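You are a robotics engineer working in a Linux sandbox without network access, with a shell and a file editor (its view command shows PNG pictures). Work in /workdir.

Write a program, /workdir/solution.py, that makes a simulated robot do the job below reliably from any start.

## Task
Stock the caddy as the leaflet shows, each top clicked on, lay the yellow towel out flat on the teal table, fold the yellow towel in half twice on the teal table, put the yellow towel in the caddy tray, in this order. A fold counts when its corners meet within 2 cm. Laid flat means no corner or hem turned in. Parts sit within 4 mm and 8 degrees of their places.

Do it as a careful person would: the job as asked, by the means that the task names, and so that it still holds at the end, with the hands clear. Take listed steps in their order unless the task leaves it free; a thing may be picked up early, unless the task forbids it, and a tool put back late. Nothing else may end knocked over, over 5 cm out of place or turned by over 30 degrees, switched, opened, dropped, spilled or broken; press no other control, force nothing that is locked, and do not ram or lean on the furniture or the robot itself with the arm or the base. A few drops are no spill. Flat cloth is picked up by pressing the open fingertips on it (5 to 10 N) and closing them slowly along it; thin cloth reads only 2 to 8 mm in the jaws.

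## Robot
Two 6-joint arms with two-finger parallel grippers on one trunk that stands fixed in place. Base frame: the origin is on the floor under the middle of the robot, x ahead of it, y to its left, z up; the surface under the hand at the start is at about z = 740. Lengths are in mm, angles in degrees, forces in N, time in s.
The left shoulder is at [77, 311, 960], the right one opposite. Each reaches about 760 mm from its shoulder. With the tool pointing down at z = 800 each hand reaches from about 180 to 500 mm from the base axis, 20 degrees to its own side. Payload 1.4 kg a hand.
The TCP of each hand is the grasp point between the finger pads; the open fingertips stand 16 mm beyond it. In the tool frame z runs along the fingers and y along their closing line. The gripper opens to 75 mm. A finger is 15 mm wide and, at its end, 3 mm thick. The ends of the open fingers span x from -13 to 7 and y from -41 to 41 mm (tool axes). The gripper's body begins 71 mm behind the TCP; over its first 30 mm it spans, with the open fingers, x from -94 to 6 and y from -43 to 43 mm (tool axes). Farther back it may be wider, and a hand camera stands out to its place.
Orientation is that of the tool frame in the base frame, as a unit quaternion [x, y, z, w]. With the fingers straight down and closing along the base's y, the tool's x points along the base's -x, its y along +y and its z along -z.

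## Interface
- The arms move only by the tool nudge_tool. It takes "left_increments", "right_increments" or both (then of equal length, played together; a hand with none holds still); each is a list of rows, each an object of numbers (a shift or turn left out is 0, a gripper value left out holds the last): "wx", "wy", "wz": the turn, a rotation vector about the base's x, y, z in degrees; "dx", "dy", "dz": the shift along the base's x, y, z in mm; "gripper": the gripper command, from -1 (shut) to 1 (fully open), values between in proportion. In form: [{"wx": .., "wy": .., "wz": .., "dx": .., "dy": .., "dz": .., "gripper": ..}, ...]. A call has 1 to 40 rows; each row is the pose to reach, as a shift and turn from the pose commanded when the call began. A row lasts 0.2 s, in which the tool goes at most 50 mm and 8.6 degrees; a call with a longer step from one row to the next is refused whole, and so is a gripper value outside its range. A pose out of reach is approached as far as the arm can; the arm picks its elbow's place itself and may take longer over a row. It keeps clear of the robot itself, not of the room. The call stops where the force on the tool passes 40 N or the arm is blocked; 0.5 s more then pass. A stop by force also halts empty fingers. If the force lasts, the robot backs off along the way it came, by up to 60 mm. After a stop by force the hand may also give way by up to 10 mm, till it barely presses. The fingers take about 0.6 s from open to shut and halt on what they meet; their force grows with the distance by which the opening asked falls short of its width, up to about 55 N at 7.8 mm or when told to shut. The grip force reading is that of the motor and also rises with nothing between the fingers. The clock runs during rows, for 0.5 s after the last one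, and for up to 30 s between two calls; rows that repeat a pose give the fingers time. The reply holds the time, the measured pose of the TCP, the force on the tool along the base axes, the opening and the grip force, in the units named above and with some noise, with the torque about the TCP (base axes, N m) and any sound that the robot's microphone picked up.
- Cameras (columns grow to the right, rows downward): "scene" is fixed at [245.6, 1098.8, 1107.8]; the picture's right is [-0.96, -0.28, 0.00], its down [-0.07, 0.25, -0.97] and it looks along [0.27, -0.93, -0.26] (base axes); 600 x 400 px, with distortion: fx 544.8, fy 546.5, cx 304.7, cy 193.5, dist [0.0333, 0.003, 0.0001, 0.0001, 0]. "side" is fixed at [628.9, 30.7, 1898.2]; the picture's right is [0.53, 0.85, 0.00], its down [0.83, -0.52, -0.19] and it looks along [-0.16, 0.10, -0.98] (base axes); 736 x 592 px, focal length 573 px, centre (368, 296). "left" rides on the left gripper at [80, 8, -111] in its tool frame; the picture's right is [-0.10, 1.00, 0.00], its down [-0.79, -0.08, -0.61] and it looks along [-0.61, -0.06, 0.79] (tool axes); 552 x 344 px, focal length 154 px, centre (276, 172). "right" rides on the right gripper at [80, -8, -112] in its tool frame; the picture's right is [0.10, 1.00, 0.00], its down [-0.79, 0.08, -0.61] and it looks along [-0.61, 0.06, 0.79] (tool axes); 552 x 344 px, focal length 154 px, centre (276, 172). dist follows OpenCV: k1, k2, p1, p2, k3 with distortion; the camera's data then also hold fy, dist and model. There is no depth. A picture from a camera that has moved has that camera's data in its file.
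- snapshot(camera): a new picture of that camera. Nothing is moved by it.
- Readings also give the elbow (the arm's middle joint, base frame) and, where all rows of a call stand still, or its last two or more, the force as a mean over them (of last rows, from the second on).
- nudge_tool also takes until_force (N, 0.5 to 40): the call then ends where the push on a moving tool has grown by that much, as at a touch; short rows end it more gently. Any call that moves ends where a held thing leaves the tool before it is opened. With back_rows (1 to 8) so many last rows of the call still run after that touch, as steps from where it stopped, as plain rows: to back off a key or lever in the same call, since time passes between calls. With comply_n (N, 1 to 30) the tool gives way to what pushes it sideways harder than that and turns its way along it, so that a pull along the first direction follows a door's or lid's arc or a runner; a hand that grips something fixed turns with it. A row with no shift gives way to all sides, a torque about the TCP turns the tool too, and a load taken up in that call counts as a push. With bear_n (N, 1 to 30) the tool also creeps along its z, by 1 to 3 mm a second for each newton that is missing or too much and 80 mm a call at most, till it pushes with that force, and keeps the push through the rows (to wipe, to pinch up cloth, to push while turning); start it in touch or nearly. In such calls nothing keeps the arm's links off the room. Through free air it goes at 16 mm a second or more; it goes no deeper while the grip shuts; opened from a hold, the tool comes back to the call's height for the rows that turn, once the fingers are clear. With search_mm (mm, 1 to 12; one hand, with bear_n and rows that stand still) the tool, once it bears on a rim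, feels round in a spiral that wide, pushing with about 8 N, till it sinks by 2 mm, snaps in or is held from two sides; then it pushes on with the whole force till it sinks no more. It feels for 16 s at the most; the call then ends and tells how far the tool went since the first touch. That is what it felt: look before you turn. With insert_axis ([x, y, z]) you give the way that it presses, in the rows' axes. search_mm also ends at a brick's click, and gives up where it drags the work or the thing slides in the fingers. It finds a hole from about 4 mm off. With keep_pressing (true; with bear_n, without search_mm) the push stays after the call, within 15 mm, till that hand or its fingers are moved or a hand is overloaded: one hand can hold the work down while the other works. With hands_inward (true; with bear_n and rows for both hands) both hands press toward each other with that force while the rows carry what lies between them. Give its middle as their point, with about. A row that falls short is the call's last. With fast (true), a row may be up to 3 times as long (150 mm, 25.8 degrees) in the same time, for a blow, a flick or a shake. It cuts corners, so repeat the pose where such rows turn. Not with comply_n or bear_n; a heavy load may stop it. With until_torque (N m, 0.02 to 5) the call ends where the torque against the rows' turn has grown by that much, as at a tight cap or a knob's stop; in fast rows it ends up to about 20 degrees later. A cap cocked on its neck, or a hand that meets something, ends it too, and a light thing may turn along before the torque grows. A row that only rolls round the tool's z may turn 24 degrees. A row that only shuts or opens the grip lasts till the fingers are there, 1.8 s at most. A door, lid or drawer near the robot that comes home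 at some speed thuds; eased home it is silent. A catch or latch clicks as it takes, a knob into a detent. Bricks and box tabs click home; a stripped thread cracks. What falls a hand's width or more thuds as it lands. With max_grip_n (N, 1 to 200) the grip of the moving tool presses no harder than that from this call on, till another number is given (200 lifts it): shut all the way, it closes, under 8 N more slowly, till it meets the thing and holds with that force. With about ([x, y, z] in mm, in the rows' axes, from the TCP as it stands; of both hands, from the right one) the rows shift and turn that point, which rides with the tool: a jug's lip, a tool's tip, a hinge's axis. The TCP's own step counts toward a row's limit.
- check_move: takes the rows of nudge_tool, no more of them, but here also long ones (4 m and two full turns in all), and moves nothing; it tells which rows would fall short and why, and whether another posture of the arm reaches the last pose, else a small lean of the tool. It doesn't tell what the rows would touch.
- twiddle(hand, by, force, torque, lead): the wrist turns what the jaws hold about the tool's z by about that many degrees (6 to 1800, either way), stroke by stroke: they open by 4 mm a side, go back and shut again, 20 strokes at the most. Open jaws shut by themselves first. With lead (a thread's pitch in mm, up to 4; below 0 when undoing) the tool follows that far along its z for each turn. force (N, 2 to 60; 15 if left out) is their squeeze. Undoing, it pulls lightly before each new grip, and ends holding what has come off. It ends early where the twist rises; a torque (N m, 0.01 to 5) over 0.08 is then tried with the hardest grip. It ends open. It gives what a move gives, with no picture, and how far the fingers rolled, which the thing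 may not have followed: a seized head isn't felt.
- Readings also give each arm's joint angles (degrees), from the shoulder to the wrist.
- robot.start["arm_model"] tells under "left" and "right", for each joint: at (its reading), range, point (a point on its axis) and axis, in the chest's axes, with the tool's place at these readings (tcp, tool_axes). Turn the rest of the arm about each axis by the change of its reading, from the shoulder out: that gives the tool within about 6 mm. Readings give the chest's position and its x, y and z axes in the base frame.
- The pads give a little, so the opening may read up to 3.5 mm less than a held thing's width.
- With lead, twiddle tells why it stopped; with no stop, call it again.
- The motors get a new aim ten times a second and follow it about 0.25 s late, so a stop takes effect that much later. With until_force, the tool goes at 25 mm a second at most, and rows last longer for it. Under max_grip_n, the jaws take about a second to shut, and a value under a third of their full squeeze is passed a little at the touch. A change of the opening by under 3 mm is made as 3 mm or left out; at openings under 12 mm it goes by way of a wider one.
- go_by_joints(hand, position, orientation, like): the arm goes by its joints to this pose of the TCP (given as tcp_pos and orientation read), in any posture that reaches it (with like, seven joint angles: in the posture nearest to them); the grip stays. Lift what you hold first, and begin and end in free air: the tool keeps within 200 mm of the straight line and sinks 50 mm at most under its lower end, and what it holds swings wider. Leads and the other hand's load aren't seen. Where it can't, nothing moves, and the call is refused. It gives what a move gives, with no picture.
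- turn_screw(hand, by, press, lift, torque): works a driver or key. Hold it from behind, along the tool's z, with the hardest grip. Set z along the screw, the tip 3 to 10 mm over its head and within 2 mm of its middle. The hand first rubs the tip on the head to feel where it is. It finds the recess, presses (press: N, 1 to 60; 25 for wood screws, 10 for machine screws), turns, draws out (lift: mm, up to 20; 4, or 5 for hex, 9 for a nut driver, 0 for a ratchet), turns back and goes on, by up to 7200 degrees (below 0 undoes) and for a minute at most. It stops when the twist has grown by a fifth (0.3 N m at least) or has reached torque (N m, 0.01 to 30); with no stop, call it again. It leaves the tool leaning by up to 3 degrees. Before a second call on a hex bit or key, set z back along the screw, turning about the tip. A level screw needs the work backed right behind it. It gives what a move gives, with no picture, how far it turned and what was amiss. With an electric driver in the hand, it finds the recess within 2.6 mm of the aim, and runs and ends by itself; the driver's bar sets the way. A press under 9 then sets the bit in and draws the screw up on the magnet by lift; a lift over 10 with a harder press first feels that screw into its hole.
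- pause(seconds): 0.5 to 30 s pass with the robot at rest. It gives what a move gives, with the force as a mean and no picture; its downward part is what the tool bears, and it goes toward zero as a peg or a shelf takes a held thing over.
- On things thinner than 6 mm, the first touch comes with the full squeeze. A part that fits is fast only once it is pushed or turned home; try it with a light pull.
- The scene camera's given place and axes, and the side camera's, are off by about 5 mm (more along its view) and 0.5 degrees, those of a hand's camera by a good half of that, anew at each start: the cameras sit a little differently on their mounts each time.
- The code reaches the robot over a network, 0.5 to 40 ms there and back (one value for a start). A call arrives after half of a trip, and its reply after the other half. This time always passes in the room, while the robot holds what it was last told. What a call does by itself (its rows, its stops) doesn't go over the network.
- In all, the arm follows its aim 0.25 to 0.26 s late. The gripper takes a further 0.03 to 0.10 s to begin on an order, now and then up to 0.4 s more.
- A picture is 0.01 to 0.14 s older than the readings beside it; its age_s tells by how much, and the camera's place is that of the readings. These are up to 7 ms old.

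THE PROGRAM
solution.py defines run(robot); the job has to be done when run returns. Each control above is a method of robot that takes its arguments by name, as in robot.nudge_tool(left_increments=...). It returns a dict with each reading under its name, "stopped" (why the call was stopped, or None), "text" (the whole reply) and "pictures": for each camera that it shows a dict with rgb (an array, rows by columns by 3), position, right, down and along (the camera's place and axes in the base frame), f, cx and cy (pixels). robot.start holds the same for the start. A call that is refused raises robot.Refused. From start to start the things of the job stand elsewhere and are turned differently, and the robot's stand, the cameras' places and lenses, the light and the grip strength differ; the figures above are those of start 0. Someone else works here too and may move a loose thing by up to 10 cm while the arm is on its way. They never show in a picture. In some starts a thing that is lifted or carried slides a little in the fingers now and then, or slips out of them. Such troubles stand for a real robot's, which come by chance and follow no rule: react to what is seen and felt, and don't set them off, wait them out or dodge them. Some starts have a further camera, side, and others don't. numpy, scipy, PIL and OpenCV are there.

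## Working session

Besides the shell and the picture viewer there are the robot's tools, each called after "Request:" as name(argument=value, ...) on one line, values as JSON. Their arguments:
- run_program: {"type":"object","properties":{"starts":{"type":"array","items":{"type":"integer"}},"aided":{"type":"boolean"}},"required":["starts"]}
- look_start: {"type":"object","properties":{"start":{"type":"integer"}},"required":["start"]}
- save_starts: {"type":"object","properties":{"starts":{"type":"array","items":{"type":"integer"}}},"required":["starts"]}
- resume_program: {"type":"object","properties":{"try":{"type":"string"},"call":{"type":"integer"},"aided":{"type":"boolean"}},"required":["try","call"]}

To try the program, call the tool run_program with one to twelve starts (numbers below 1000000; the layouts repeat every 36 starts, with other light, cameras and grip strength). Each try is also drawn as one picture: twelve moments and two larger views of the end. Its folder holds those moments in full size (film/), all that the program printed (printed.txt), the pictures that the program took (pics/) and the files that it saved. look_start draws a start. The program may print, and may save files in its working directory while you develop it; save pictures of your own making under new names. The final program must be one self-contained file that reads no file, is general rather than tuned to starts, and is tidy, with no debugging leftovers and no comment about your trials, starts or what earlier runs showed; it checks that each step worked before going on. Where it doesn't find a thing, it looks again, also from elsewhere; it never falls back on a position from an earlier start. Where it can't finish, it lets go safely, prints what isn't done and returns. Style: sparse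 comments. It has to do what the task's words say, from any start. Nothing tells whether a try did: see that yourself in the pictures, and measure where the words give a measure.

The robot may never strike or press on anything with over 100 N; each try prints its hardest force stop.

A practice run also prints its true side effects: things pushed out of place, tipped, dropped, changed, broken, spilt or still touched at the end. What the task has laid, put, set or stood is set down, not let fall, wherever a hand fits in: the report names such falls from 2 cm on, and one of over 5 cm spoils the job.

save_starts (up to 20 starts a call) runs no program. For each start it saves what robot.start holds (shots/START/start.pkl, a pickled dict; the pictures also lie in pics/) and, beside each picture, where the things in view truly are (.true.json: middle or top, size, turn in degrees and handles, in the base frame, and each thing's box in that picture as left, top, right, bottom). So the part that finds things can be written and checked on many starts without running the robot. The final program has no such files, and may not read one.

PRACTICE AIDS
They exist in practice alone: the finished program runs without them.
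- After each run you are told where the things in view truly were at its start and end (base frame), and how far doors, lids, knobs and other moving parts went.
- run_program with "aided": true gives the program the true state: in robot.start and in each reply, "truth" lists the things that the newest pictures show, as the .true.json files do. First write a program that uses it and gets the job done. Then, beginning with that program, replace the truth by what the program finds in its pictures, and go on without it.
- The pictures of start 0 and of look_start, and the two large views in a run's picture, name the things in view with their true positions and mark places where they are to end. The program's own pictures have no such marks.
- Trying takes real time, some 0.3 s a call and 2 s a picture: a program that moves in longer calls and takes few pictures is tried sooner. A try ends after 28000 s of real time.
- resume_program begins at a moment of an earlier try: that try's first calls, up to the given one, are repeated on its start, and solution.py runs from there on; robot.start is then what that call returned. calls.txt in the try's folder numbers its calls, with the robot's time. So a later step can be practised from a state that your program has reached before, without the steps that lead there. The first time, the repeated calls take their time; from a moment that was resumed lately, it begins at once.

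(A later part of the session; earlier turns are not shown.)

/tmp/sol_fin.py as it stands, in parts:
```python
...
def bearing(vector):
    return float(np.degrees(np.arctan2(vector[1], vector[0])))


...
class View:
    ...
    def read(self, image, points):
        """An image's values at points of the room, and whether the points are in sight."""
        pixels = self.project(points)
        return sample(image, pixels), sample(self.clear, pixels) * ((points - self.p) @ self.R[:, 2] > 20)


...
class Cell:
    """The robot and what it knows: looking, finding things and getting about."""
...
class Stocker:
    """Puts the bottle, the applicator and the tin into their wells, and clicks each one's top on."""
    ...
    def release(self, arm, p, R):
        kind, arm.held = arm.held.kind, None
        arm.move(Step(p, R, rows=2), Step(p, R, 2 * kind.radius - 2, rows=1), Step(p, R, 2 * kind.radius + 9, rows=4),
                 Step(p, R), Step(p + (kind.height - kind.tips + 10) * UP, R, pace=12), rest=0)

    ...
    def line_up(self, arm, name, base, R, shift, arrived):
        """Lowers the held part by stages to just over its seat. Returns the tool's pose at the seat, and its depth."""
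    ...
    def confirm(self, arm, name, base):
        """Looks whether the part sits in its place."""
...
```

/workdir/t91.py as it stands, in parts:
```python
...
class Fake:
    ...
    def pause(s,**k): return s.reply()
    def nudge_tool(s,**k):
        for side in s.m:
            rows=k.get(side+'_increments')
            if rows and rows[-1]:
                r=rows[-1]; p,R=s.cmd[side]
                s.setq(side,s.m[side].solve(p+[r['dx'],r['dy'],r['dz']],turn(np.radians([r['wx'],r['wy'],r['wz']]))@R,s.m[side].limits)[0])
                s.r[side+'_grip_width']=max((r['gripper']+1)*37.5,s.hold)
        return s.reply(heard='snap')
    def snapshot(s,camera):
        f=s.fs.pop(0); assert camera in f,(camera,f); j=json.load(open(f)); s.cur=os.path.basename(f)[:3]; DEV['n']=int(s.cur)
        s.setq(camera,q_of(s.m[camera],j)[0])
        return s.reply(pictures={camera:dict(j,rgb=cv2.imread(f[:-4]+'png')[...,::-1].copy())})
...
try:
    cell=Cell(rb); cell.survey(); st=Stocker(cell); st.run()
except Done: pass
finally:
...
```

```bash
cd /workdir; sed -n '22,102p' runs/043_start457/calls.txt | tr '\n' ';' | sed 's/nudge_tool/n/g; s/snapshot/S/g'; python3 - <<'E'
import glob,os,cv2,numpy as np
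d='runs/043_start457/pics/'
fs=sorted(glob.glob(d+'*_left.png'),key=lambda f:int(os.path.basename(f).split('_')[0]))
sel=[f for f in fs if 30<=int(os.path.basename(f).split('_')[0])<=100]
ims=[]
for f in sel:
    im=cv2.imread(f)[50:250,176:376].copy()
    cv2.putText(im,os.path.basename(f)[:3],(2,14),0,0.5,(0,255,255),1); ims.append(im)
while len(ims)%8: ims.append(ims[0]*0)
cv2.imwrite('/tmp/m457.png',np.vstack([np.hstack(ims[i:i+8]) for i in range(0,len(ims),8)]))
E
```

```text
22 40.5 s n;23 44.1 s n;24 46.1 s pause;25 46.2 s S;26 48.1 s n;27 48.1 s S;28 49.2 s n;29 50.2 s n;30 52.1 s n;31 52.2 s S;32 53.3 s n;33 55.9 s n;34 55.9 s S;35 57.6 s n;36 57.6 s S;37 58.7 s n;38 58.8 s S;39 59.8 s n;40 59.9 s S;41 62.3 s n;42 64.3 s n;43 64.3 s S;44 65.5 s n;45 65.5 s S;46 66.8 s n;47 66.8 s S;48 69.7 s n;49 73.7 s n;50 74.6 s n;51 74.7 s S;52 78.2 s n;53 80.3 s pause;54 80.3 s S;55 82.5 s n;56 82.6 s S;57 84.1 s n;58 84.1 s S;59 85.2 s n;60 87.1 s n;61 87.1 s S;62 88.1 s n;63 91.9 s n;64 91.9 s S;65 93.2 s n;66 93.3 s S;67 94.7 s n;68 94.7 s S;69 95.8 s n;70 95.9 s S;71 98.4 s n;72 99.8 s n;73 101.1 s n;74 102.3 s n;75 105.7 s n;76 106.6 s n;77 106.7 s S;78 109.4 s n;79 109.4 s S;80 111.1 s n;81 111.2 s S;82 112.3 s n;83 114.3 s n;84 114.3 s S;85 115.3 s n;86 118.5 s n;87 118.5 s S;88 119.8 s n;89 119.9 s S;90 121.0 s n;91 121.0 s S;92 123.7 s n;93 127.1 s n;94 128.0 s n;95 128.1 s S;96 130.9 s n;97 131.0 s S;98 132.5 s n;99 132.6 s S;100 133.7 s n;101 134.7 s n;102 141.2 s n;
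```

View /tmp/m457.png

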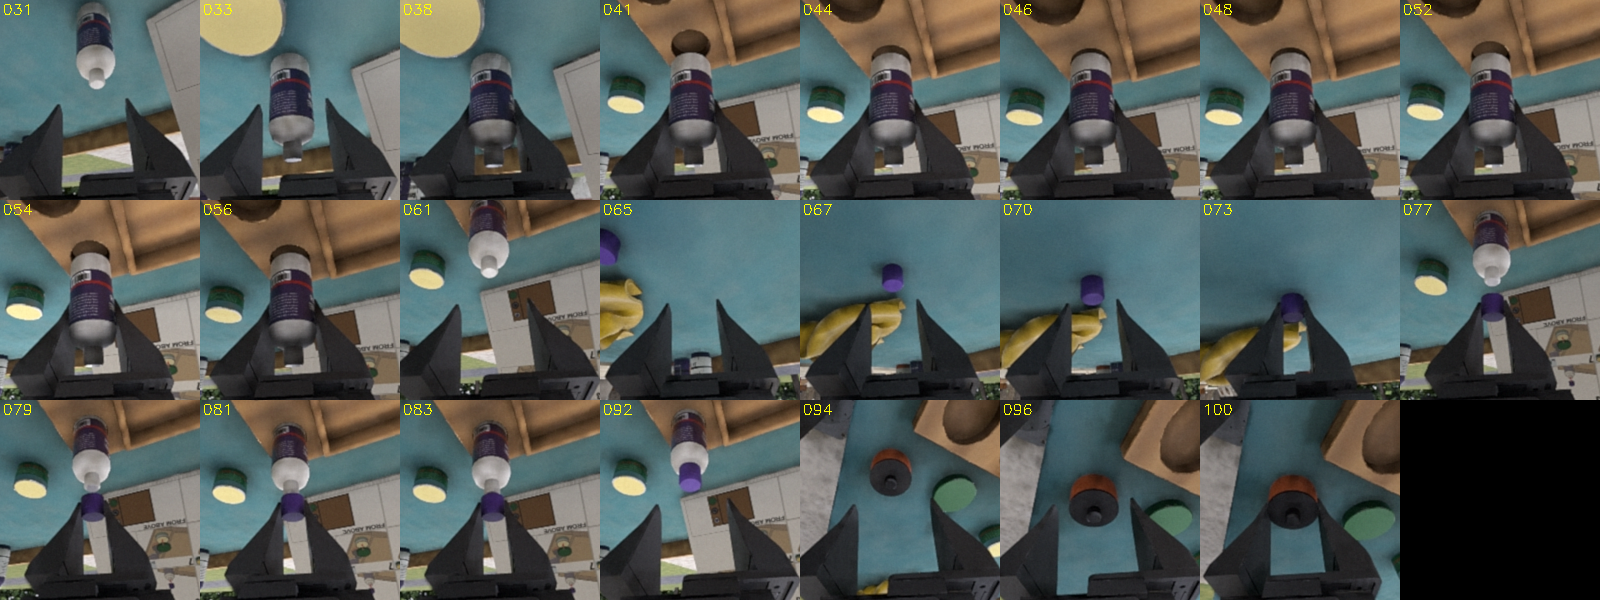

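```bash
cd /workdir; python3 - <<'E'
s=open('t91.py').read()
s=s.replace("try:\n    cell=Cell(rb)","""def myseat(self,arm,name,base,R):
    print('SEAT',name,'tilt',np.degrees(np.arccos(-R[2,2])).round(),'yaw',round(bearing(R[:,1])-90))
    for k in range({'bottle':2,'grip':2}.get(name,1)):
        p,R,depth=self.line_up(arm,name,base,R,self.SHIFTS[k],k>0)
    self.release(arm,p,R); return self.confirm(arm,name,base)
Stocker.seat=myseat
try:
    cell=Cell(rb)""")
open('t91.py','w').write(s)
E
python3 t91.py 043_start457 2>&1 | tail -70
```

```text
[33 0s 10r] look bottle 0.77 [ 0.2 -0.2] 
[33 0s 10r] shut bottle 38.30 [-0.  0. -0.]
[38 0s 10r] held [26.1  0.4 45.9] 
SEAT bottle tilt 28.0 yaw -15
[41 0s 10r] caddy support 31 31
[41 0s 10r] aim [ -2.8   1.9 -38.5] 
[44 0s 10r] aim [  1.4  -0.1 -23.4] 
[46 0s 11r] aim [  1.2  -0.3 -19.1] 
[48 0s 11r] aim [ -0.   -0.5 -18.8] 
[52 0s 11r] aim [  0.8  -0.5 -28. ] 
[54 0s 11r] aim [ -1.   -0.1 -27.1] 
[56 0s 11r] aim [ -0.3  -0.6 -22.4] 
[61 0s 11r] placed bottle [0.3 0. ] 0.79 
[61 0s 12r] direct cap [np.float64(7.1)]
PICK cap tilt 28.0
[65 0s 12r] look cap 0.00 [0. 0.] 
[65 0s 13r] direct cap [np.float64(7.7), 7.0]
PICK cap tilt 28.0
[67 0s 13r] look cap 1.00 [-0.3 -0.1] 
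[70 0s 13r] look cap 0.98 [-0.2  0.2] 
[70 0s 14r] shut cap 21.10 [-0.  0. -0.]
[73 0s 14r] held [ 5.3  0.2 19. ] 
SEAT cap tilt 28.0 yaw -15
[77 0s 14r] caddy support 32 33
  marks [('Caddy', 45), ('tin', 55), ('lid', 45), ('grip', 53)] play [ 0.2  0.4 -0.2  0.1 -0.   0. ] base [444.1 195.2 748. ] held [445.9 193.4 864.6] [-0.1  0.4 57. ] caddy [371.9 308.1  -0. ]
[77 0s 14r] aim [ -1.9   1.7 -32.8] 
  marks [('Caddy', 44), ('tin', 54), ('lid', 51), ('grip', 53)] play [-0.  -0.1  0.2  0.  -0.  -0. ] base [444.1 195.2 748. ] held [444.2 194.4 858.6] [-0.4  0.3 57. ] caddy [371.9 308.1  -0. ]
[79 0s 14r] aim [ -0.1   0.8 -26.8] 
  marks [('Caddy', 48), ('tin', 55), ('lid', 54), ('grip', 54)] play [ 0.  -0.   0.   0.1 -0.  -0.1] base [444.1 195.2 748. ] held [442.8 196.2 850.9] [ 0.1 -0.3 57. ] caddy [371.9 308.1  -0. ]
[81 0s 14r] aim [  1.3  -1.1 -19.1] 
  marks [('Caddy', 48), ('tin', 55), ('lid', 55), ('grip', 54)] play [ 0.1  0.3  0.1  0.1 -0.   0. ] base [444.1 195.2 748. ] held [443.9 194.7 850.8] [-0.1  0.1 57. ] caddy [371.9 308.1  -0. ]
[83 0s 14r] aim [  0.1   0.4 -19. ] 
[92 0s 15r] placed cap [ 0.8 -0.7] 0.92 
[92 0s 15r] direct applicator [np.float64(64.1), np.float64(56.1), np.float64(56.6), np.float64(60.3), np.float64(62.4)]
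PICK applicator tilt 10.0
[94 0s 15r] look applicator 0.96 [ 0.  -0.1] 
[96 0s 15r] look applicator 0.98 [-0.  -0.1] 
[96 0s 15r] shut applicator 46.50 [-0.  0.  0.]
[100 0s 15r] held [ 3.1 -0.1 32.8] 
SEAT applicator tilt 10.0 yaw -4
[104 0s 15r] caddy support 41 43
[104 0s 15r] aim [ -1.5   2.3 -31.8] 
[106 0s 16r] aim [  0.8   1.1 -24.3] 
[108 0s 16r] aim [  0.6   0.  -20.3] 
[113 0s 16r] placed applicator [0.9 0.4] 0.91 
[113 0s 16r] direct grip [np.float64(21.0), np.float64(19.0), 5.0, 8.7, 15.8]
PICK grip tilt 20.0
[115 0s 16r] look grip 1.00 [-0.3 -0.4] 
[117 0s 17r] look grip 1.00 [-0.8 -0. ] 
[117 0s 17r] shut grip 27.70 [-0.  0.  0.]
[122 0s 17r] held [ 9.1  0.1 24.6] 
SEAT grip tilt 20.0 yaw -19
[126 0s 17r] caddy support 35 38
  marks [('Caddy', 55), ('tin', 12), ('lid', 44)] play [-0.1 -0.  -0.   0.   0.  -0. ] base [372.3 195.5 748. ] held [373.9 191.6 801.6] [-0.4 -0.1 57. ] caddy [371.9 308.2   0. ]
[126 0s 17r] aim [ -1.6   3.9 -25.6] 
  marks [('Caddy', 59), ('tin', 12), ('lid', 44)] play [-0.1 -0.2 -0.2 -0.   0.  -0. ] base [372.3 195.5 748. ] held [372.4 196.4 798.4] [-0.2  0.1 57. ] caddy [371.9 308.2   0. ]
[128 0s 17r] aim [ -0.2  -0.9 -22.4] 
  marks [('Caddy', 57), ('tin', 10), ('lid', 45)] play [-0.   0.2 -0.1  0.   0.   0.1] base [372.3 195.5 748. ] held [371.8 196.  794.1] [ 0.2  0.1 57. ] caddy [371.9 308.2   0. ]
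[130 0s 17r] aim [  0.4  -0.5 -18.1] 
  marks [('Caddy', 62), ('lid', 44)] play [ 0.3  0.7 -0.2 -0.   0.   0.2] base [372.3 195.5 748. ] held [365.6 198.4 793.8] [ 1.5 -0.5 57. ] caddy [371.9 308.2   0. ]
[144 0s 17r] aim [  6.6  -2.9 -17.8] 
  marks [('Caddy', 60), ('tin', 10), ('lid', 45)] play [ 0.2  0.4 -0.2 -0.   0.   0.1] base [372.3 195.5 748. ] held [371.4 196.5 796.1] [ 0.4 -0.3 57. ] caddy [371.9 308.2   0. ]
[146 0s 18r] aim [  0.9  -1.  -20.1] 
  marks [('Caddy', 58), ('tin', 12), ('lid', 45)] play [-0.   0.3 -0.2 -0.   0.   0.1] base [372.3 195.5 748. ] held [373.1 196.  795.3] [-0.2 -0.2 57. ] caddy [371.9 308.2   0. ]
[148 0s 18r] aim [ -0.9  -0.5 -19.3] 
  marks [('Caddy', 56), ('tin', 10), ('lid', 45)] play [ 0.2  0.2 -0.3  0.   0.   0.1] base [372.3 195.5 748. ] held [373.2 196.  793.4] [-0.4 -0.1 57. ] caddy [372.  308.1   0. ]
[150 0s 18r] aim [ -0.9  -0.5 -17.4] 
  marks [('Caddy', 57), ('tin', 10), ('lid', 45)] play [-0.   0.4 -0.   0.   0.   0.1] base [372.3 195.5 748. ] held [373.4 195.2 790.4] [-0.3  0.1 57. ] caddy [372.  308.1   0. ]
[152 0s 18r] aim [ -1.1   0.3 -14.4] 
[ 0.1  0.3  0.1 -3.2 -0.6 -0.6] [-2.2  5.4 -1.4]
```

View /tmp/ov_457.png

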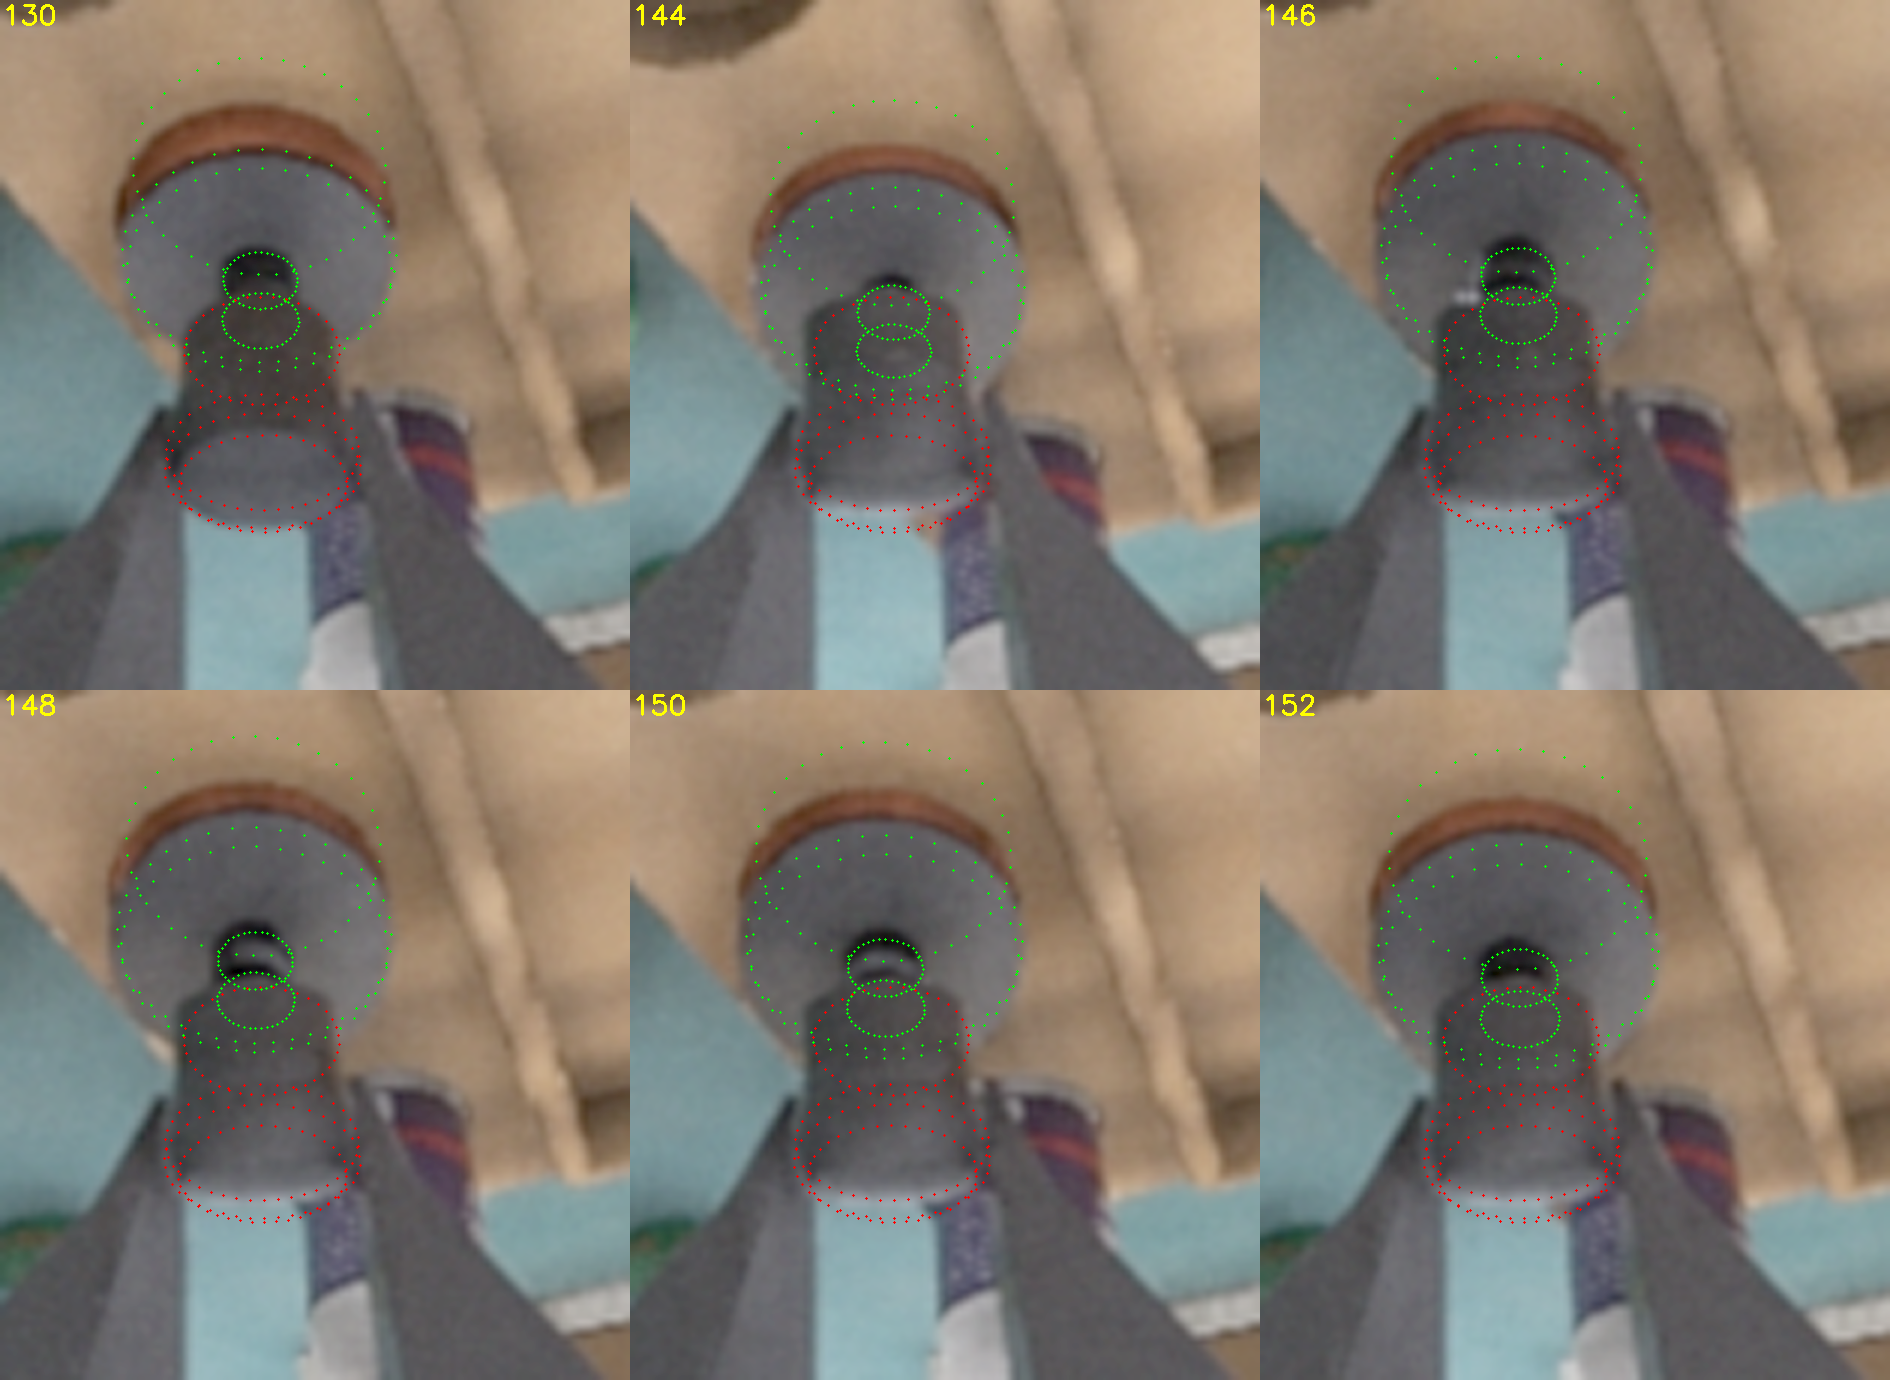

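```bash
cd /workdir; cat t90.py; sed -n '/def shade/,/^def /p' src/b_view.py | head -60; sed -n '/^class Grid/,/^class /p' src/b_view.py | head -50; ls runs/042_start397 | head -30; for d in runs/04[0-2]_* runs/03[5-9]_*; do [ -f $d/notes.txt ] && { echo "== $d"; awk '/checkpoint grip/{f=1} /checkpoint tin/{f=0} f' $d/notes.txt | grep -E "peck|search|placed|SLID" | cut -c1-130; }; done | head -220
```

```text
# full replay with the final build; the dev build's extra pictures are skipped
from off import *
m=types.ModuleType('sol'); t=build.text(final=True); open('/tmp/sol_fin.py','w').write(t); exec(compile(t,'/tmp/sol_fin.py','exec'),m.__dict__)
m.DEV={'time':0}
class Skip(Replay):
    def __getattr__(s,name):
        inner=Replay.__getattr__(s,name)
        def call(**a):
            while s.i+1<len(s.c) and s.c[s.i+1][0] in('snapshot','pause') and (s.c[s.i+1][0]!=name or s.c[s.i+1][1].get('camera')!=a.get('camera')): s.i+=1
            return inner(**a)
        return call
for run in sys.argv[1:]:
    r=Skip(run,m)
    try: m.run(r); print('returned',run,r.i,len(r.c))
    except End as e: print('END',run,e,r.i,len(r.c))
    def shade(self, name):
        inside = np.ones(self.red.shape, bool)
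        for channel, (low, high) in zip((self.red, self.blue, self.light), self.SHADES[name]):
            inside &= (channel > low) & (channel < high)
        if name == "black":
            inside |= self.light < -1.2
        return inside.astype(np.float32)

    def cloth(self):
        return np.float32((self.red > -0.12) & (self.blue < -0.3) & (self.red < -0.08 - 0.4 * self.blue))

    def warmth(self):
        """From 0 on the table to 1 on the towel, and in proportion on the edge between them."""
        return np.clip(0.5 + 2.5 * (np.exp(self.red) - np.exp(self.blue) - 0.1), 0, 1)

    def sees(self, points):
        return (sample(self.clear, self.project(points)) > 0.9) & ((points - self.p) @ self.R[:, 2] > 20)

    def across(self, points, tangents):
        at = self.project(points)
        along = unit(self.project(points + 0.5 * tangents) - at)
        return at, np.c_[-along[:, 1], along[:, 0]]

    def read(self, image, points):
        """An image's values at points of the room, and whether the points are in sight."""
        pixels = self.project(points)
        return sample(image, pixels), sample(self.clear, pixels) * ((points - self.p) @ self.R[:, 2] > 20)


class Grid:
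    """A patch of the table, rows along x and columns along y."""

    def __init__(self, low, high, step):
        self.low, self.step = np.array(low, float), step
        x, y = (np.arange(a, b, step) for a, b in zip(low, high))
        self.xy = np.stack(np.meshgrid(x, y, indexing="ij"), axis=-1).astype(np.float32)

    def points(self, height):
        return np.dstack([self.xy, np.full(self.xy.shape[:2], TABLE + height, np.float32)])

    def average(self, views, pick, height, doubt=0.2, radius=0.0):
        """The mean of what the views show on a level plane (or on the sides of cylinders with that radius),
        and how much of it they see."""
        points, total, weight = self.points(height), 0.0, 0.0
        for view in views:
            offset = view.p - points
            normals = unit(offset * [1, 1, 0]) if radius else UP
            values, seen = view.read(pick(view), points + radius * normals)
            facing = np.clip((unit(offset - radius * normals) * normals).sum(2), 0, 1)
            seen = (seen * (300 / norm(offset, axis=2)) ** 2 * facing).astype(np.float32)
            total, weight = total + values * (seen if values.ndim == 2 else seen[..., None]), weight + seen
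        share = weight + doubt + 1e-6
        return total / (share if total.ndim == 2 else share[..., None]), weight / share

    def best(self, score):
        cell = np.unravel_index(np.argmax(score), score.shape)
        return self.xy[cell].astype(float), float(score[cell])

    def patch(self, radius):
        reach = self.step * np.ceil(radius / self.step)
class Grid:
    """A patch of the table, rows along x and columns along y."""

    def __init__(self, low, high, step):
        self.low, self.step = np.array(low, float), step
        x, y = (np.arange(a, b, step) for a, b in zip(low, high))
        self.xy = np.stack(np.meshgrid(x, y, indexing="ij"), axis=-1).astype(np.float32)

    def points(self, height):
        return np.dstack([self.xy, np.full(self.xy.shape[:2], TABLE + height, np.float32)])

    def average(self, views, pick, height, doubt=0.2, radius=0.0):
        """The mean of what the views show on a level plane (or on the sides of cylinders with that radius),
        and how much of it they see."""
        points, total, weight = self.points(height), 0.0, 0.0
        for view in views:
            offset = view.p - points
            normals = unit(offset * [1, 1, 0]) if radius else UP
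            values, seen = view.read(pick(view), points + radius * normals)
            facing = np.clip((unit(offset - radius * normals) * normals).sum(2), 0, 1)
            seen = (seen * (300 / norm(offset, axis=2)) ** 2 * facing).astype(np.float32)
            total, weight = total + values * (seen if values.ndim == 2 else seen[..., None]), weight + seen
        share = weight + doubt + 1e-6
        return total / (share if total.ndim == 2 else share[..., None]), weight / share

    def best(self, score):
        cell = np.unravel_index(np.argmax(score), score.shape)
        return self.xy[cell].astype(float), float(score[cell])

    def patch(self, radius):
        reach = self.step * np.ceil(radius / self.step)
        return Grid((-reach, -reach), (reach + self.step / 2, reach + self.step / 2), self.step).xy

    def cells(self, xy):
        return ((np.asarray(xy) - self.low) / self.step)[..., ::-1]


def fit_fingers(views):
    """Finds the open fingers in the mean of the views: the fingertips' middle in the camera's frame."""
    view, image = views[0], np.mean([view.rgb for view in views], axis=0)
    inner = np.array([(-8.8, 0.8, 14.5), (-22.8, 0.8, -4.5), (-40.8, 0.8, -24.5)], float)
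    outer = np.array([(4.2, 3.8, 14.5), (4.2, 8.6, -11.5), (4.2, 24.3, -48.5)], float)
    points, tangents = [], []
    for side in (-1, 1):
        for edge, way in ((inner, 1), (outer, -1)):
            edge = (edge + [0, view.opening / 2, 0]) * [1, side, 1]
            for a, b in zip(edge, edge[1:]):
                points.append(line(a, b, 10, 0.1))
                tangents.append(np.tile(unit(b - a) * side * way, (10, 1)))
    shift, axes = view.model.eye()
0153_shape.png
0181_shape.png
0197_shape.png
0214_shape.png
0228_shape.png
0231_closer.png
0245_shape.png
0260_end.png
calls.pkl
calls.txt
film
film.png
notes.txt
pics
printed.txt
solution.py
state_0021.pkl
state_0040.pkl
state_0062.pkl
state_0081.pkl
state_0105.pkl
state_0123.pkl
state_0145.pkl
state_0172.pkl
state_0194.pkl
state_0211.pkl
state_0222.pkl
state_0228.pkl
state_0239.pkl
state_0245.pkl
== runs/040_start326
[100 141s 315r] SLID grip 0.91 [-0.4 -0.   0.4 -0.2]
[121 171s 373r] peck (0, 0) [ 2.4 -0.2  5.8] depth 10.00 [-0.6  0.4  4.9]
[130 184s 402r] placed grip [1.4 0.6] 0.98 true-est [-1.   0.7  0. ] tilt 0
== runs/040_start328
[138 199s 455r] peck (0, 0) [ 1.4 -0.1  7.7] depth 10.00 [-1.5 -0.4  4.3]
[139 207s 479r] search [-0.9 -1.5  1.8] [1.7 0.7 0.5]  ['chest position: [-0.0, 0.1, 960.0]', 'chest axes: [[1.0, 0.0, 0.0], [0.0,
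[147 218s 506r] placed grip [ 0.6 -0.1] 0.97 true-est [-0.8 -0.   0. ] tilt 0
== runs/040_start336
[106 135s 309r] peck (0, 0) [ 1.6 -1.7  7.4] depth 10.00 [-1.2  0.4  6.7]
[107 139s 320r] search [-0.4 -0.8  1.3] [-1.   1.1  1.4]  ['chest position: [-0.1, -0.0, 959.9]', 'chest axes: [[1.0, 0.0, 0.0], [
[115 150s 344r] placed grip [ 0.6 -0.9] 0.96 true-est [-0.2  0.8  0. ] tilt 0
== runs/040_start337
[123 147s 346r] peck (0, 0) [-0.4 -0.4  1.6] depth 10.00 [ 0.9 -0.9  2.5]
[131 158s 371r] placed grip [ 0.1 -0.3] 0.97 true-est [-0.8  0.8  0. ] tilt 0
== runs/040_start339
[139 191s 420r] peck (0, 0) [ 2.1 -1.   7.9] depth 10.00 [-2.9  1.8  6.3]
[140 195s 432r] search [-0.1 -0.8  1.5] [-0.5  0.6  1.5]  ['chest position: [-0.0, -0.0, 959.9]', 'chest axes: [[1.0, 0.0, 0.0], [
[148 206s 459r] placed grip [ 0.4 -0.6] 0.94 true-est [-0.3  1.   0. ] tilt 0
== runs/040_start340
[114 165s 364r] SLID grip 0.95 [ 0.5  0.3 -1.4 -0.2]
[132 193s 421r] peck (0, 0) [ 0.5 -0.1  1.3] depth 10.00 [ 0.2 -0.9  3.6]
[140 203s 445r] placed grip [0.2 0.1] 0.96 true-est [-0.6  0.2  0. ] tilt 0
== runs/040_start342
[112 135s 332r] peck (0, 0) [1.  0.8 6.7] depth 10.00 [-3.2 -0.8  5.5]
[113 139s 342r] search [-0.1  0.7  1.5] [-0.5 -0.5  1.4]  ['chest position: [0.2, 0.1, 960.2]', 'chest axes: [[1.0, 0.0, 0.0], [0.
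[121 150s 368r] placed grip [0.4 0.1] 0.97 true-est [-0.7  0.2  0. ] tilt 0
== runs/040_start344
[96 128s 309r] peck (0, 0) [ 0.4 -0.4  8.1] depth 10.00 [-2.2  1.1  9.9]
[97 132s 319r] search [-1.2 -1.2  2.3] [0.8 0.4 1.2]  ['chest position: [-0.2, 0.0, 960.3]', 'chest axes: [[1.0, 0.0, 0.0], [0.0, 
[105 142s 343r] placed grip [-0.1 -1.2] 0.95 true-est [-0.2  0.4  0. ] tilt 0
== runs/040_start346
[135 197s 459r] peck (0, 0) [ 0.9 -0.5  7.5] depth 10.00 [ 1.7 -0.5  4. ]
[136 201s 468r] search [-0.1  0.8  0.1] [ 0.3 -1.3  1.4] snap ['chest axes: [[1.0, 0.0, 0.0], [0.0, 1.0, 0.0], [0.0, 0.0, 1.0]]', 
[140 206s 481r] placed grip [-0.5  0.7] 0.99 true-est [-0.9 -0.1  0. ] tilt 0
== runs/040_start351
[121 172s 394r] peck (0, 0) [ 0.6 -0.1  7.2] depth 10.00 [-3.1  0.7  4.1]
[122 189s 440r] search [ 1.9  0.5 -0.3] [-7.3  0.5 11.4]  ['the left tool went since the first touch: [0.5, 0.1, -0.2]', 'chest po
[128 198s 462r] placed grip [ 0.7 -0.2] 0.97 true-est [-0.7  0.4  0. ] tilt 0
== runs/040_start352
== runs/040_start357
[130 195s 418r] peck (0, 0) [ 1.7 -1.6  8.6] depth 10.00 [ 1.1 -0.7  4.4]
[131 199s 430r] search [-1.  -1.   0.7] [ 1.  -0.3  0.6] snap ['chest axes: [[1.0, 0.0, 0.0], [0.0, 1.0, 0.0], [0.0, 0.0, 1.0]]', 
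[135 205s 441r] placed grip [-0.2  0.3] 0.97 true-est [-1.  -0.3  0. ] tilt 0
== runs/042_start397
[97 131s 260r] peck (0, 0) [1.2 0.6 0.6] depth 10.00 [-0.5  0.2  2.3]
[105 142s 279r] placed grip [0.2 1.1] 0.94 true-est [-0.4  0.4  0. ] tilt 0
== runs/042_start402
[104 134s 272r] peck (0, 0) [ 0.7 -0.8  7.2] depth 10.00 [0.  0.2 6.5]
[105 138s 280r] search [ 0.2 -1.8  1.8] [0.2 0.1 0.7]  ['chest position: [-0.0, 0.1, 959.9]', 'chest axes: [[1.0, 0.0, 0.0], [0.0,
[113 149s 297r] placed grip [ 1.5 -1.8] 0.99 true-est [0.1 0.4 0. ] tilt 0
== runs/042_start404
[128 201s 380r] peck (0, 0) [1.5 0.6 0.9] depth 10.00 [-1.8 -0.7  2.9]
[136 212s 401r] placed grip [ 1.  -0.1] 0.97 true-est [-0.5 -0.2  0. ] tilt 0
== runs/042_start405
[114 165s 318r] peck (0, 0) [ 1.9 -0.8  6. ] depth 10.00 [-0.8 -0.8  5.7]
[115 169s 328r] search [-0.5 -0.8  0.8] [-0.3 -0.7  1.6]  ['chest position: [-0.1, 0.1, 960.1]', 'chest axes: [[1.0, 0.0, 0.0], [0
[123 180s 348r] placed grip [-1.2  0.4] 0.97 true-est [-0.9  0.5  0. ] tilt 0
== runs/042_start407
[113 141s 310r] peck (0, 0) [ 0.9 -1.   6.9] depth 10.00 [-1.5  1.5  8. ]
[114 147s 324r] search [-0.1 -1.4  1.8] [ 0.  -0.6  2.2]  ['chest position: [-0.1, 0.1, 960.0]', 'chest axes: [[1.0, 0.0, 0.0], [0
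[122 158s 343r] placed grip [ 1.  -0.8] 0.97 true-est [-1.  -0.3  0. ] tilt 0
== runs/042_start410
[97 124s 262r] peck (0, 0) [2.3 0.3 8.1] depth 10.00 [0.2 0.1 6. ]
[98 128s 270r] search [-0.6 -1.4  1.7] [0.  1.  0.2]  ['chest position: [0.0, 0.1, 960.1]', 'chest axes: [[1.0, 0.0, 0.0], [0.0, 1
[106 139s 291r] placed grip [ 0.7 -0.7] 0.97 true-est [-0.8  0.5  0. ] tilt 0
== runs/042_start415
[130 192s 379r] peck (0, 0) [ 1.7 -0.   6.6] depth 10.00 [-2.1  0.9  5.2]
[131 194s 384r] search [0.8 1.  1.3] [0.6 0.1 0.7]  ['chest position: [0.1, 0.1, 959.9]', 'chest axes: [[1.0, 0.0, 0.0], [0.0, 1.0
[139 205s 406r] placed grip [ 1.1 -0.2] 0.95 true-est [-0.5  0.4  0. ] tilt 0
== runs/042_start417
[111 144s 304r] peck (0, 0) [ 2.8 -0.4  9.2] depth 10.00 [-2.2 -0.1  5.6]
[112 148s 312r] search [ 0.1 -0.5  0.6] [-0.3  0.   1.4] snap ['chest axes: [[1.0, 0.0, 0.0], [0.0, 1.0, 0.0], [0.0, 0.0, 1.0]]', 
[116 153s 321r] placed grip [ 1.5 -0.1] 0.97 true-est [-0.7  0.6  0. ] tilt 0
== runs/042_start420
[97 134s 279r] peck (0, 0) [ 2.1 -0.7  7.6] depth 10.00 [-0.4  0.   5.5]
[98 140s 288r] search [-0.9 -1.4  1.3] [ 0.6 -0.3  1.6]  ['chest position: [0.1, -0.2, 960.1]', 'chest axes: [[1.0, 0.0, 0.0], [0.
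[106 150s 307r] placed grip [ 0.2 -0.9] 0.98 true-est [-0.7  0.7  0. ] tilt 0
== runs/042_start422
[112 149s 309r] peck (0, 0) [ 1.5 -0.4  7.4] depth 10.00 [-1.1  1.3  6.5]
[113 153s 318r] search [-1.1 -0.9  0.3] [1.2 0.4 0.6] snap ['chest axes: [[1.0, 0.0, 0.0], [0.0, 1.0, 0.0], [0.0, 0.0, 1.0]]', 'he
[117 158s 326r] placed grip [-0.9 -0.5] 0.98 true-est [-0.3  0.1  0. ] tilt 0
== runs/042_start425
[102 130s 273r] peck (0, 0) [ 0.7 -0.1  0.8] depth 10.00 [-1.3  0.8  1.7]
[110 141s 291r] placed grip [-0.5 -0.3] 0.99 true-est [-1.1 -0.3  0. ] tilt 0
== runs/042_start431
[102 133s 284r] peck (0, 0) [ 2.7 -1.   9.3] depth 10.00 [-0.6  0.3  7.8]
[103 150s 319r] search [ 3.1 -0.1  6.6] [-0.5  1.  11.4]  ['the left tool went since the first touch: [0.2, 0.5, -2.6]', 'chest po
[110 157s 335r] peck (0, 0) [ 2.8 -0.6  7.7] depth 10.00 [ 0.2 -0.6  4.4]
[111 169s 358r] search [ 3.  -1.2  4.1] [-0.4 -0.7  1.8]  ['chest position: [0.0, 0.1, 960.1]', 'chest axes: [[1.0, 0.0, 0.0], [0.
[128 187s 401r] peck [1.8 0. ] [0.8 0.3 2.2] depth 10.00 [ 0.  -0.8  3. ]
[138 200s 432r] placed grip [-0.  1.] 0.98 true-est [-0.7  0.3  0. ] tilt 0
== runs/035_start218
[125 176s 374r] peck (0, 0) [1.8 0.4 6.3] depth 10.00 [-0.6 -0.3  7.4]
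[126 181s 384r] search [0.2 1.3 0.2] [ 0.4 -0.4  0.9] snap ['chest axes: [[1.0, 0.0, 0.0], [0.0, 1.0, 0.0], [0.0, 0.0, 1.0]]', 'he
[130 186s 394r] placed grip [-0.3 -0.4] 0.98 true-est [-0.8  0.6  0. ] tilt 0
== runs/035_start220
[135 192s 378r] peck (0, 0) [ 1.3 -0.4  7.1] depth 10.00 [-0.7  0.6  4.5]
[136 197s 388r] search [ 0.2 -0.4  1.8] [ 0.6 -1.   1.5]  ['chest position: [-0.1, 0.1, 960.0]', 'chest axes: [[1.0, 0.0, 0.0], [0
[144 208s 410r] placed grip [ 0.2 -0.4] 0.95 true-est [-1.3  0.4  0. ] tilt 0
== runs/035_start223
[109 136s 296r] peck (0, 0) [1.1 0.3 7.1] depth 10.00 [-2.4  0.   7. ]
[110 142s 308r] search [-0.4 -0.9  1.6] [-0.1  0.2  0.6]  ['chest position: [-0.2, 0.2, 959.9]', 'chest axes: [[1.0, 0.0, 0.0], [0
[118 153s 331r] placed grip [ 0.  -0.9] 0.97 true-est [-0.9 -0.2  0. ] tilt 0
== runs/035_start228
[107 132s 311r] peck (0, 0) [ 1.  -0.8  7.4] depth 10.00 [-3.   2.2  7.3]
[108 136s 322r] search [-1.1  0.3  1.6] [-1.   0.   1.4]  ['chest position: [-0.1, -0.1, 960.0]', 'chest axes: [[1.0, 0.0, 0.0], [
[116 147s 344r] placed grip [-0.8 -0.4] 0.97 true-est [-0.9  0.3  0. ] tilt 0
== runs/035_start229
[95 122s 249r] SLID grip 0.82 [-0.3  0.2 -2.6  0.1]
[110 142s 283r] SLID grip 0.77 [ 0.3 -0.1 -0.9 -0.7]
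[119 149s 299r] peck (0, 0) [ 0.5 -0.3  1. ] depth 10.00 [ 0.3 -0.2  1.6]
[127 160s 320r] placed grip [0.  0.2] 0.96 true-est [-0.3  0.6  0. ] tilt 0
== runs/035_start231
[141 192s 418r] peck (0, 0) [ 0.2 -0.   1.2] depth 10.00 [-0.4 -0.5  2.8]
[148 202s 438r] placed grip [ 0.1 -0.3] 0.99 true-est [-0.7  0.6  0. ] tilt 0
== runs/035_start234
[99 126s 288r] peck (0, 0) [ 0.3 -0.8  1. ] depth 10.00 [-1.4  0.1  2. ]
[107 137s 311r] placed grip [ 0.4 -0.9] 0.99 true-est [-0.4 -0.1  0. ] tilt 0
== runs/035_start236
[92 119s 270r] SLID grip 0.97 [ 1.1  0.1 -0.8 -0.6]
[97 124s 284r] peck (0, 0) [ 0.4 -0.8  0.5] depth 10.00 [-1.1 -0.6  3.4]
[105 135s 307r] placed grip [-1.1 -1.2] 0.96 true-est [-0.7  1.1  0. ] tilt 0
== runs/035_start238
[127 195s 389r] peck (0, 0) [ 1.3 -0.9  8. ] depth 10.00 [ 1.3 -0.1  3.2]
[128 200s 399r] search [-1.  -0.6  0.7] [0.2 0.  0.8] snap ['chest axes: [[1.0, 0.0, 0.0], [0.0, 1.0, 0.0], [0.0, 0.0, 1.0]]', 'he
[132 205s 409r] placed grip [-0.2  0.3] 0.98 true-est [-0.1  0.7  0. ] tilt 0
== runs/035_start243
[120 164s 328r] peck (0, 0) [1.8 0.1 6.9] depth 10.00 [-3.9 -0.1  5.9]
[121 168s 337r] search [ 0.7 -0.2  1.7] [ 0.8 -0.4  1.3]  ['chest position: [0.2, 0.0, 960.0]', 'chest axes: [[1.0, 0.0, 0.0], [0.
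[129 179s 357r] placed grip [ 1.3 -0.3] 0.97 true-est [-0.7 -0.4  0. ] tilt 0
== runs/035_start246
[102 129s 285r] peck (0, 0) [ 0.6 -0.3  6. ] depth 10.00 [-1.9  0.   7.2]
[111 141s 310r] placed grip [-0.2  0.7] 0.99 true-est [-0.3  0.4  0. ] tilt 0
== runs/035_start249
[140 202s 379r] peck (0, 0) [ 2.1 -0.7  9.1] depth 10.00 [-0.6  1.3  5.3]
[141 206s 388r] search [0.5 0.7 2.3] [-0.7 -0.5  0.5]  ['chest position: [0.1, 0.0, 960.0]', 'chest axes: [[1.0, 0.0, 0.0], [0.0, 
[149 217s 407r] placed grip [0.8 0.7] 0.98 true-est [-0.5 -0.2  0. ] tilt 0
== runs/036_start252
[196 302s 809r] peck (0, 0) [ 1.9 -0.4  6.2] depth 10.00 [ 0.1 -0.6  3.3]
[197 306s 821r] search [ 1.4 -0.2  0.4] [ 1.  -0.4  0. ] snap ['chest axes: [[1.0, 0.0, 0.0], [0.0, 1.0, 0.0], [0.0, 0.0, 1.0]]', 
[201 312s 830r] placed grip [0.2 0.4] 0.97 true-est [-1.  -0.2  0. ] tilt 0
== runs/036_start253
[106 135s 319r] peck (0, 0) [-0.4  0.6  0.7] depth 10.00 [-2.9  1.3  1.4]
[114 146s 340r] placed grip [0.4 1. ] 0.96 true-est [-0.5 -0.3  0. ] tilt 0
== runs/036_start255
[112 143s 347r] peck (0, 0) [1.3 0.3 1.6] depth 10.00 [-0.5 -0.6  1.5]
[120 154s 371r] placed grip [1.6 0.4] 0.95 true-est [-0.6 -0.7  0. ] tilt 0
== runs/036_start257
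[112 147s 346r] SLID grip 0.68 [-0.8 -0.   0.2 -1. ]
[113 150s 352r] peck (0, 0) [-0.8 -0.4  1.4] depth 10.00 [-0.8  0.7  3. ]
[121 160s 375r] placed grip [-0.1 -0.3] 0.97 true-est [-0.5  0.   0. ] tilt 0
== runs/036_start258
[102 132s 326r] peck (0, 0) [0.9 0.1 1.2] depth 10.00 [-0.9 -0.5  2.4]
[110 144s 352r] placed grip [ 0.7 -0.2] 0.98 true-est [-0.3  0.8  0. ] tilt 0
== runs/036_start260
[128 197s 447r] peck (0, 0) [1.1 0.3 7. ] depth 10.00 [-2.7  0.   4.6]
[129 199s 454r] search [-0.1 -0.2  0.2] [ 0.  -0.4 -0.6] snap ['chest axes: [[1.0, 0.0, 0.0], [0.0, 1.0, 0.0], [0.0, 0.0, 1.0]]', 
[133 204s 466r] placed grip [-0.1  1. ] 0.97 true-est [-0.6 -0.3  0. ] tilt 0
== runs/036_start261
[114 158s 372r] peck (0, 0) [ 1.3 -0.2  6.2] depth 10.00 [-0.4  0.4  5.9]
[115 162s 381r] search [-0.7 -0.2  0.9] [0.9 0.5 1.1]  ['chest position: [0.0, -0.2, 960.2]', 'chest axes: [[1.0, 0.0, 0.0], [0.0,
[123 173s 405r] placed grip [-0.7  0.7] 0.97 true-est [-1.2  0.4  0. ] tilt 0
== runs/036_start262
[97 124s 280r] peck (0, 0) [ 0.4 -0.4  0.6] depth 10.00 [-0.6 -0.6  3.7]
[105 135s 304r] placed grip [0.1 0.4] 0.98 true-est [-0.7  0.5  0. ] tilt 0
== runs/036_start263
[103 130s 319r] peck (0, 0) [ 0.8 -0.3  7.3] depth 10.00 [-2.6  0.6  7.4]
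[104 138s 338r] search [-0.7  1.3  0.6] [-0.5 -0.1  0. ] snap ['chest axes: [[1.0, 0.0, 0.0], [0.0, 1.0, 0.0], [0.0, 0.0, 1.0]]', 
[108 143s 349r] placed grip [-0.4  0.9] 0.98 true-est [-0.1  0.6  0. ] tilt 0
== runs/036_start266
[100 129s 304r] peck (0, 0) [0.7 0.1 1.2] depth 10.00 [-0.4 -0.2  2.6]
[107 139s 324r] placed grip [0.6 0.3] 0.97 true-est [-0.2 -0.   0. ] tilt 0
== runs/036_start269
[138 207s 448r] peck (0, 0) [ 1.9 -0.9  9.3] depth 10.00 [-2.8  0.6  6.4]
[139 221s 483r] search [ 0.9 -0.2  1.5] [-0.6 -0.1  0.5] snap ['chest axes: [[1.0, 0.0, 0.0], [0.0, 1.0, 0.0], [0.0, 0.0, 1.0]]', 
[143 227s 494r] placed grip [-1.  -0.3] 0.97 true-est [-0.6  0.3  0. ] tilt 0
== runs/036_start280
[111 151s 355r] peck (0, 0) [ 0.9 -0.4  8.7] depth 10.00 [ 0.  -0.4  4.8]
[112 158s 374r] search [-0.4 -0.   3.1] [0.7 0.3 0.6]  ['chest position: [0.1, -0.0, 960.1]', 'chest axes: [[1.0, 0.0, 0.0], [0.0,
[120 170s 400r] placed grip [-0.7  0.3] 0.97 true-est [-0.7  0.2  0. ] tilt 0
== runs/037_start256
[139 199s 432r] peck (0, 0) [ 1.8 -0.2  7.6] depth 10.00 [0.5 0.  5.7]
[140 203s 443r] search [-0.8 -0.4  0.4] [ 1.4  0.  -0.6] snap ['chest axes: [[1.0, 0.0, 0.0], [0.0, 1.0, 0.0], [0.0, 0.0, 1.0]]', 
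[144 209s 453r] placed grip [-0.8  0.8] 0.97 true-est [-0.2  0.1  0. ] tilt 0
== runs/037_start268
[119 163s 366r] peck (0, 0) [ 2.2 -1.   6.1] depth 10.00 [-1.   0.7 11.9]
[120 167s 374r] search [-0.6 -2.   0.9] [-0.4 -0.6  1.2]  ['chest position: [0.0, -0.2, 960.0]', 'chest axes: [[1.0, 0.0, 0.0], [0
[128 178s 395r] placed grip [ 0.  -0.8] 0.96 true-est [-0.7  1.   0. ] tilt 0
== runs/037_start271
[126 193s 438r] peck (0, 0) [ 1.1 -0.9  6.2] depth 10.00 [0.6 0.2 6.4]
[127 196s 447r] search [ 0.5  0.6 -0.3] [ 0.8 -0.4  0.5] snap ['chest axes: [[1.0, 0.0, 0.0], [0.0, 1.0, 0.0], [0.0, 0.0, 1.0]]', 
[131 202s 460r] placed grip [ 0.1 -0.4] 0.97 true-est [-1.1 -0.1  0. ] tilt 0
== runs/037_start274
[133 196s 450r] peck (0, 0) [0.1 0.  1.3] depth 10.00 [ 0.  -0.1  1.6]
[140 205s 473r] placed grip [0.3 0.8] 0.96 true-est [-0.5  0.6  0. ] tilt 0
== runs/037_start275
[100 137s 313r] peck (0, 0) [ 2.3 -1.1  8.8] depth 10.00 [-1.9  1.9  9.9]
[101 154s 354r] search [2.7 0.9 6.2] [-2.5  0.1  9.1]  ['the left tool went since the first touch: [-0.3, -0.2, -2.4]', 'chest pos
[108 160s 372r] peck (0, 0) [ 3.5 -3.7 13.8] depth 10.00 [-2.5 -0.2  9.6]
[109 177s 412r] search [ 8.2 -4.5  7.7] [-3.  -1.2 11.6]  ['the left tool went since the first touch: [0.5, 0.7, 0.1]', 'chest pos
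[120 187s 435r] peck [1.8 0. ] [ 0.2 -1.7  2.8] depth 10.00 [-0.2  0.6  3.7]
[139 206s 481r] peck [-1.8  0. ] [ 1.  -1.5  9.8] depth 10.00 [-4.6  2.9 13.3]
[140 218s 507r] search [ 1.  -3.3  2.7] [0.  1.  1.2]  ['chest position: [-0.2, -0.1, 960.0]', 'chest axes: [[1.0, 0.0, 0.0], [0.0
[157 236s 555r] peck [0.  1.8] [ 2.2 -1.1  9.7] depth 10.00 [-2.9  3.  12.8]
[158 253s 601r] search [3.  2.1 8.3] [-0.7 -1.4  9.1]  ['the left tool went since the first touch: [0.8, 0.3, -0.9]', 'chest posit
[169 262s 631r] peck [-0.  -1.8] [ 1.1 -1.1  6.9] depth 10.00 [-2.1  1.4 10.4]
[170 270s 652r] search [ 0.4 -1.4  2.6] [-0.5  1.3  0.7]  ['chest position: [-0.2, -0.1, 960.0]', 'chest axes: [[1.0, 0.0, 0.0], [
[199 310s 743r] peck (0, 0) [ 0.6 -0.9  8.3] depth 10.00 [-1.2 -0.5  6.2]
[200 315s 755r] search [0.1 0.2 3.1] [ 0.3 -1.7  0.1]  ['chest position: [-0.2, -0.1, 960.0]', 'chest axes: [[1.0, 0.0, 0.0], [0.0
[207 324s 776r] placed grip [0.9 0.3] 0.98 true-est [-0.4  0.4  0. ] tilt 0
== runs/037_start277
[111 141s 322r] peck (0, 0) [ 0.8 -1.2  7.2] depth 10.00 [-0.4  1.   8.1]
[112 146s 335r] search [0.4 0.4 2.4] [-0.7 -1.2  0.9]  ['chest position: [0.0, -0.1, 959.8]', 'chest axes: [[1.0, 0.0, 0.0], [0.0,
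[119 156s 355r] placed grip [ 0.6 -0.1] 0.98 true-est [-0.5  0.1  0. ] tilt 0
== runs/037_start279
[128 173s 396r] peck (0, 0) [ 1.  -1.1  0.9] depth 10.00 [-5.1  1.2  1.4]
[136 184s 421r] placed grip [1.2 0.6] 0.99 true-est [-0.9 -0.2  0. ] tilt 0
== runs/037_start283
[101 129s 313r] peck (0, 0) [ 1.4 -0.8  1.1] depth 10.00 [ 0.4 -1.1  1.5]
```

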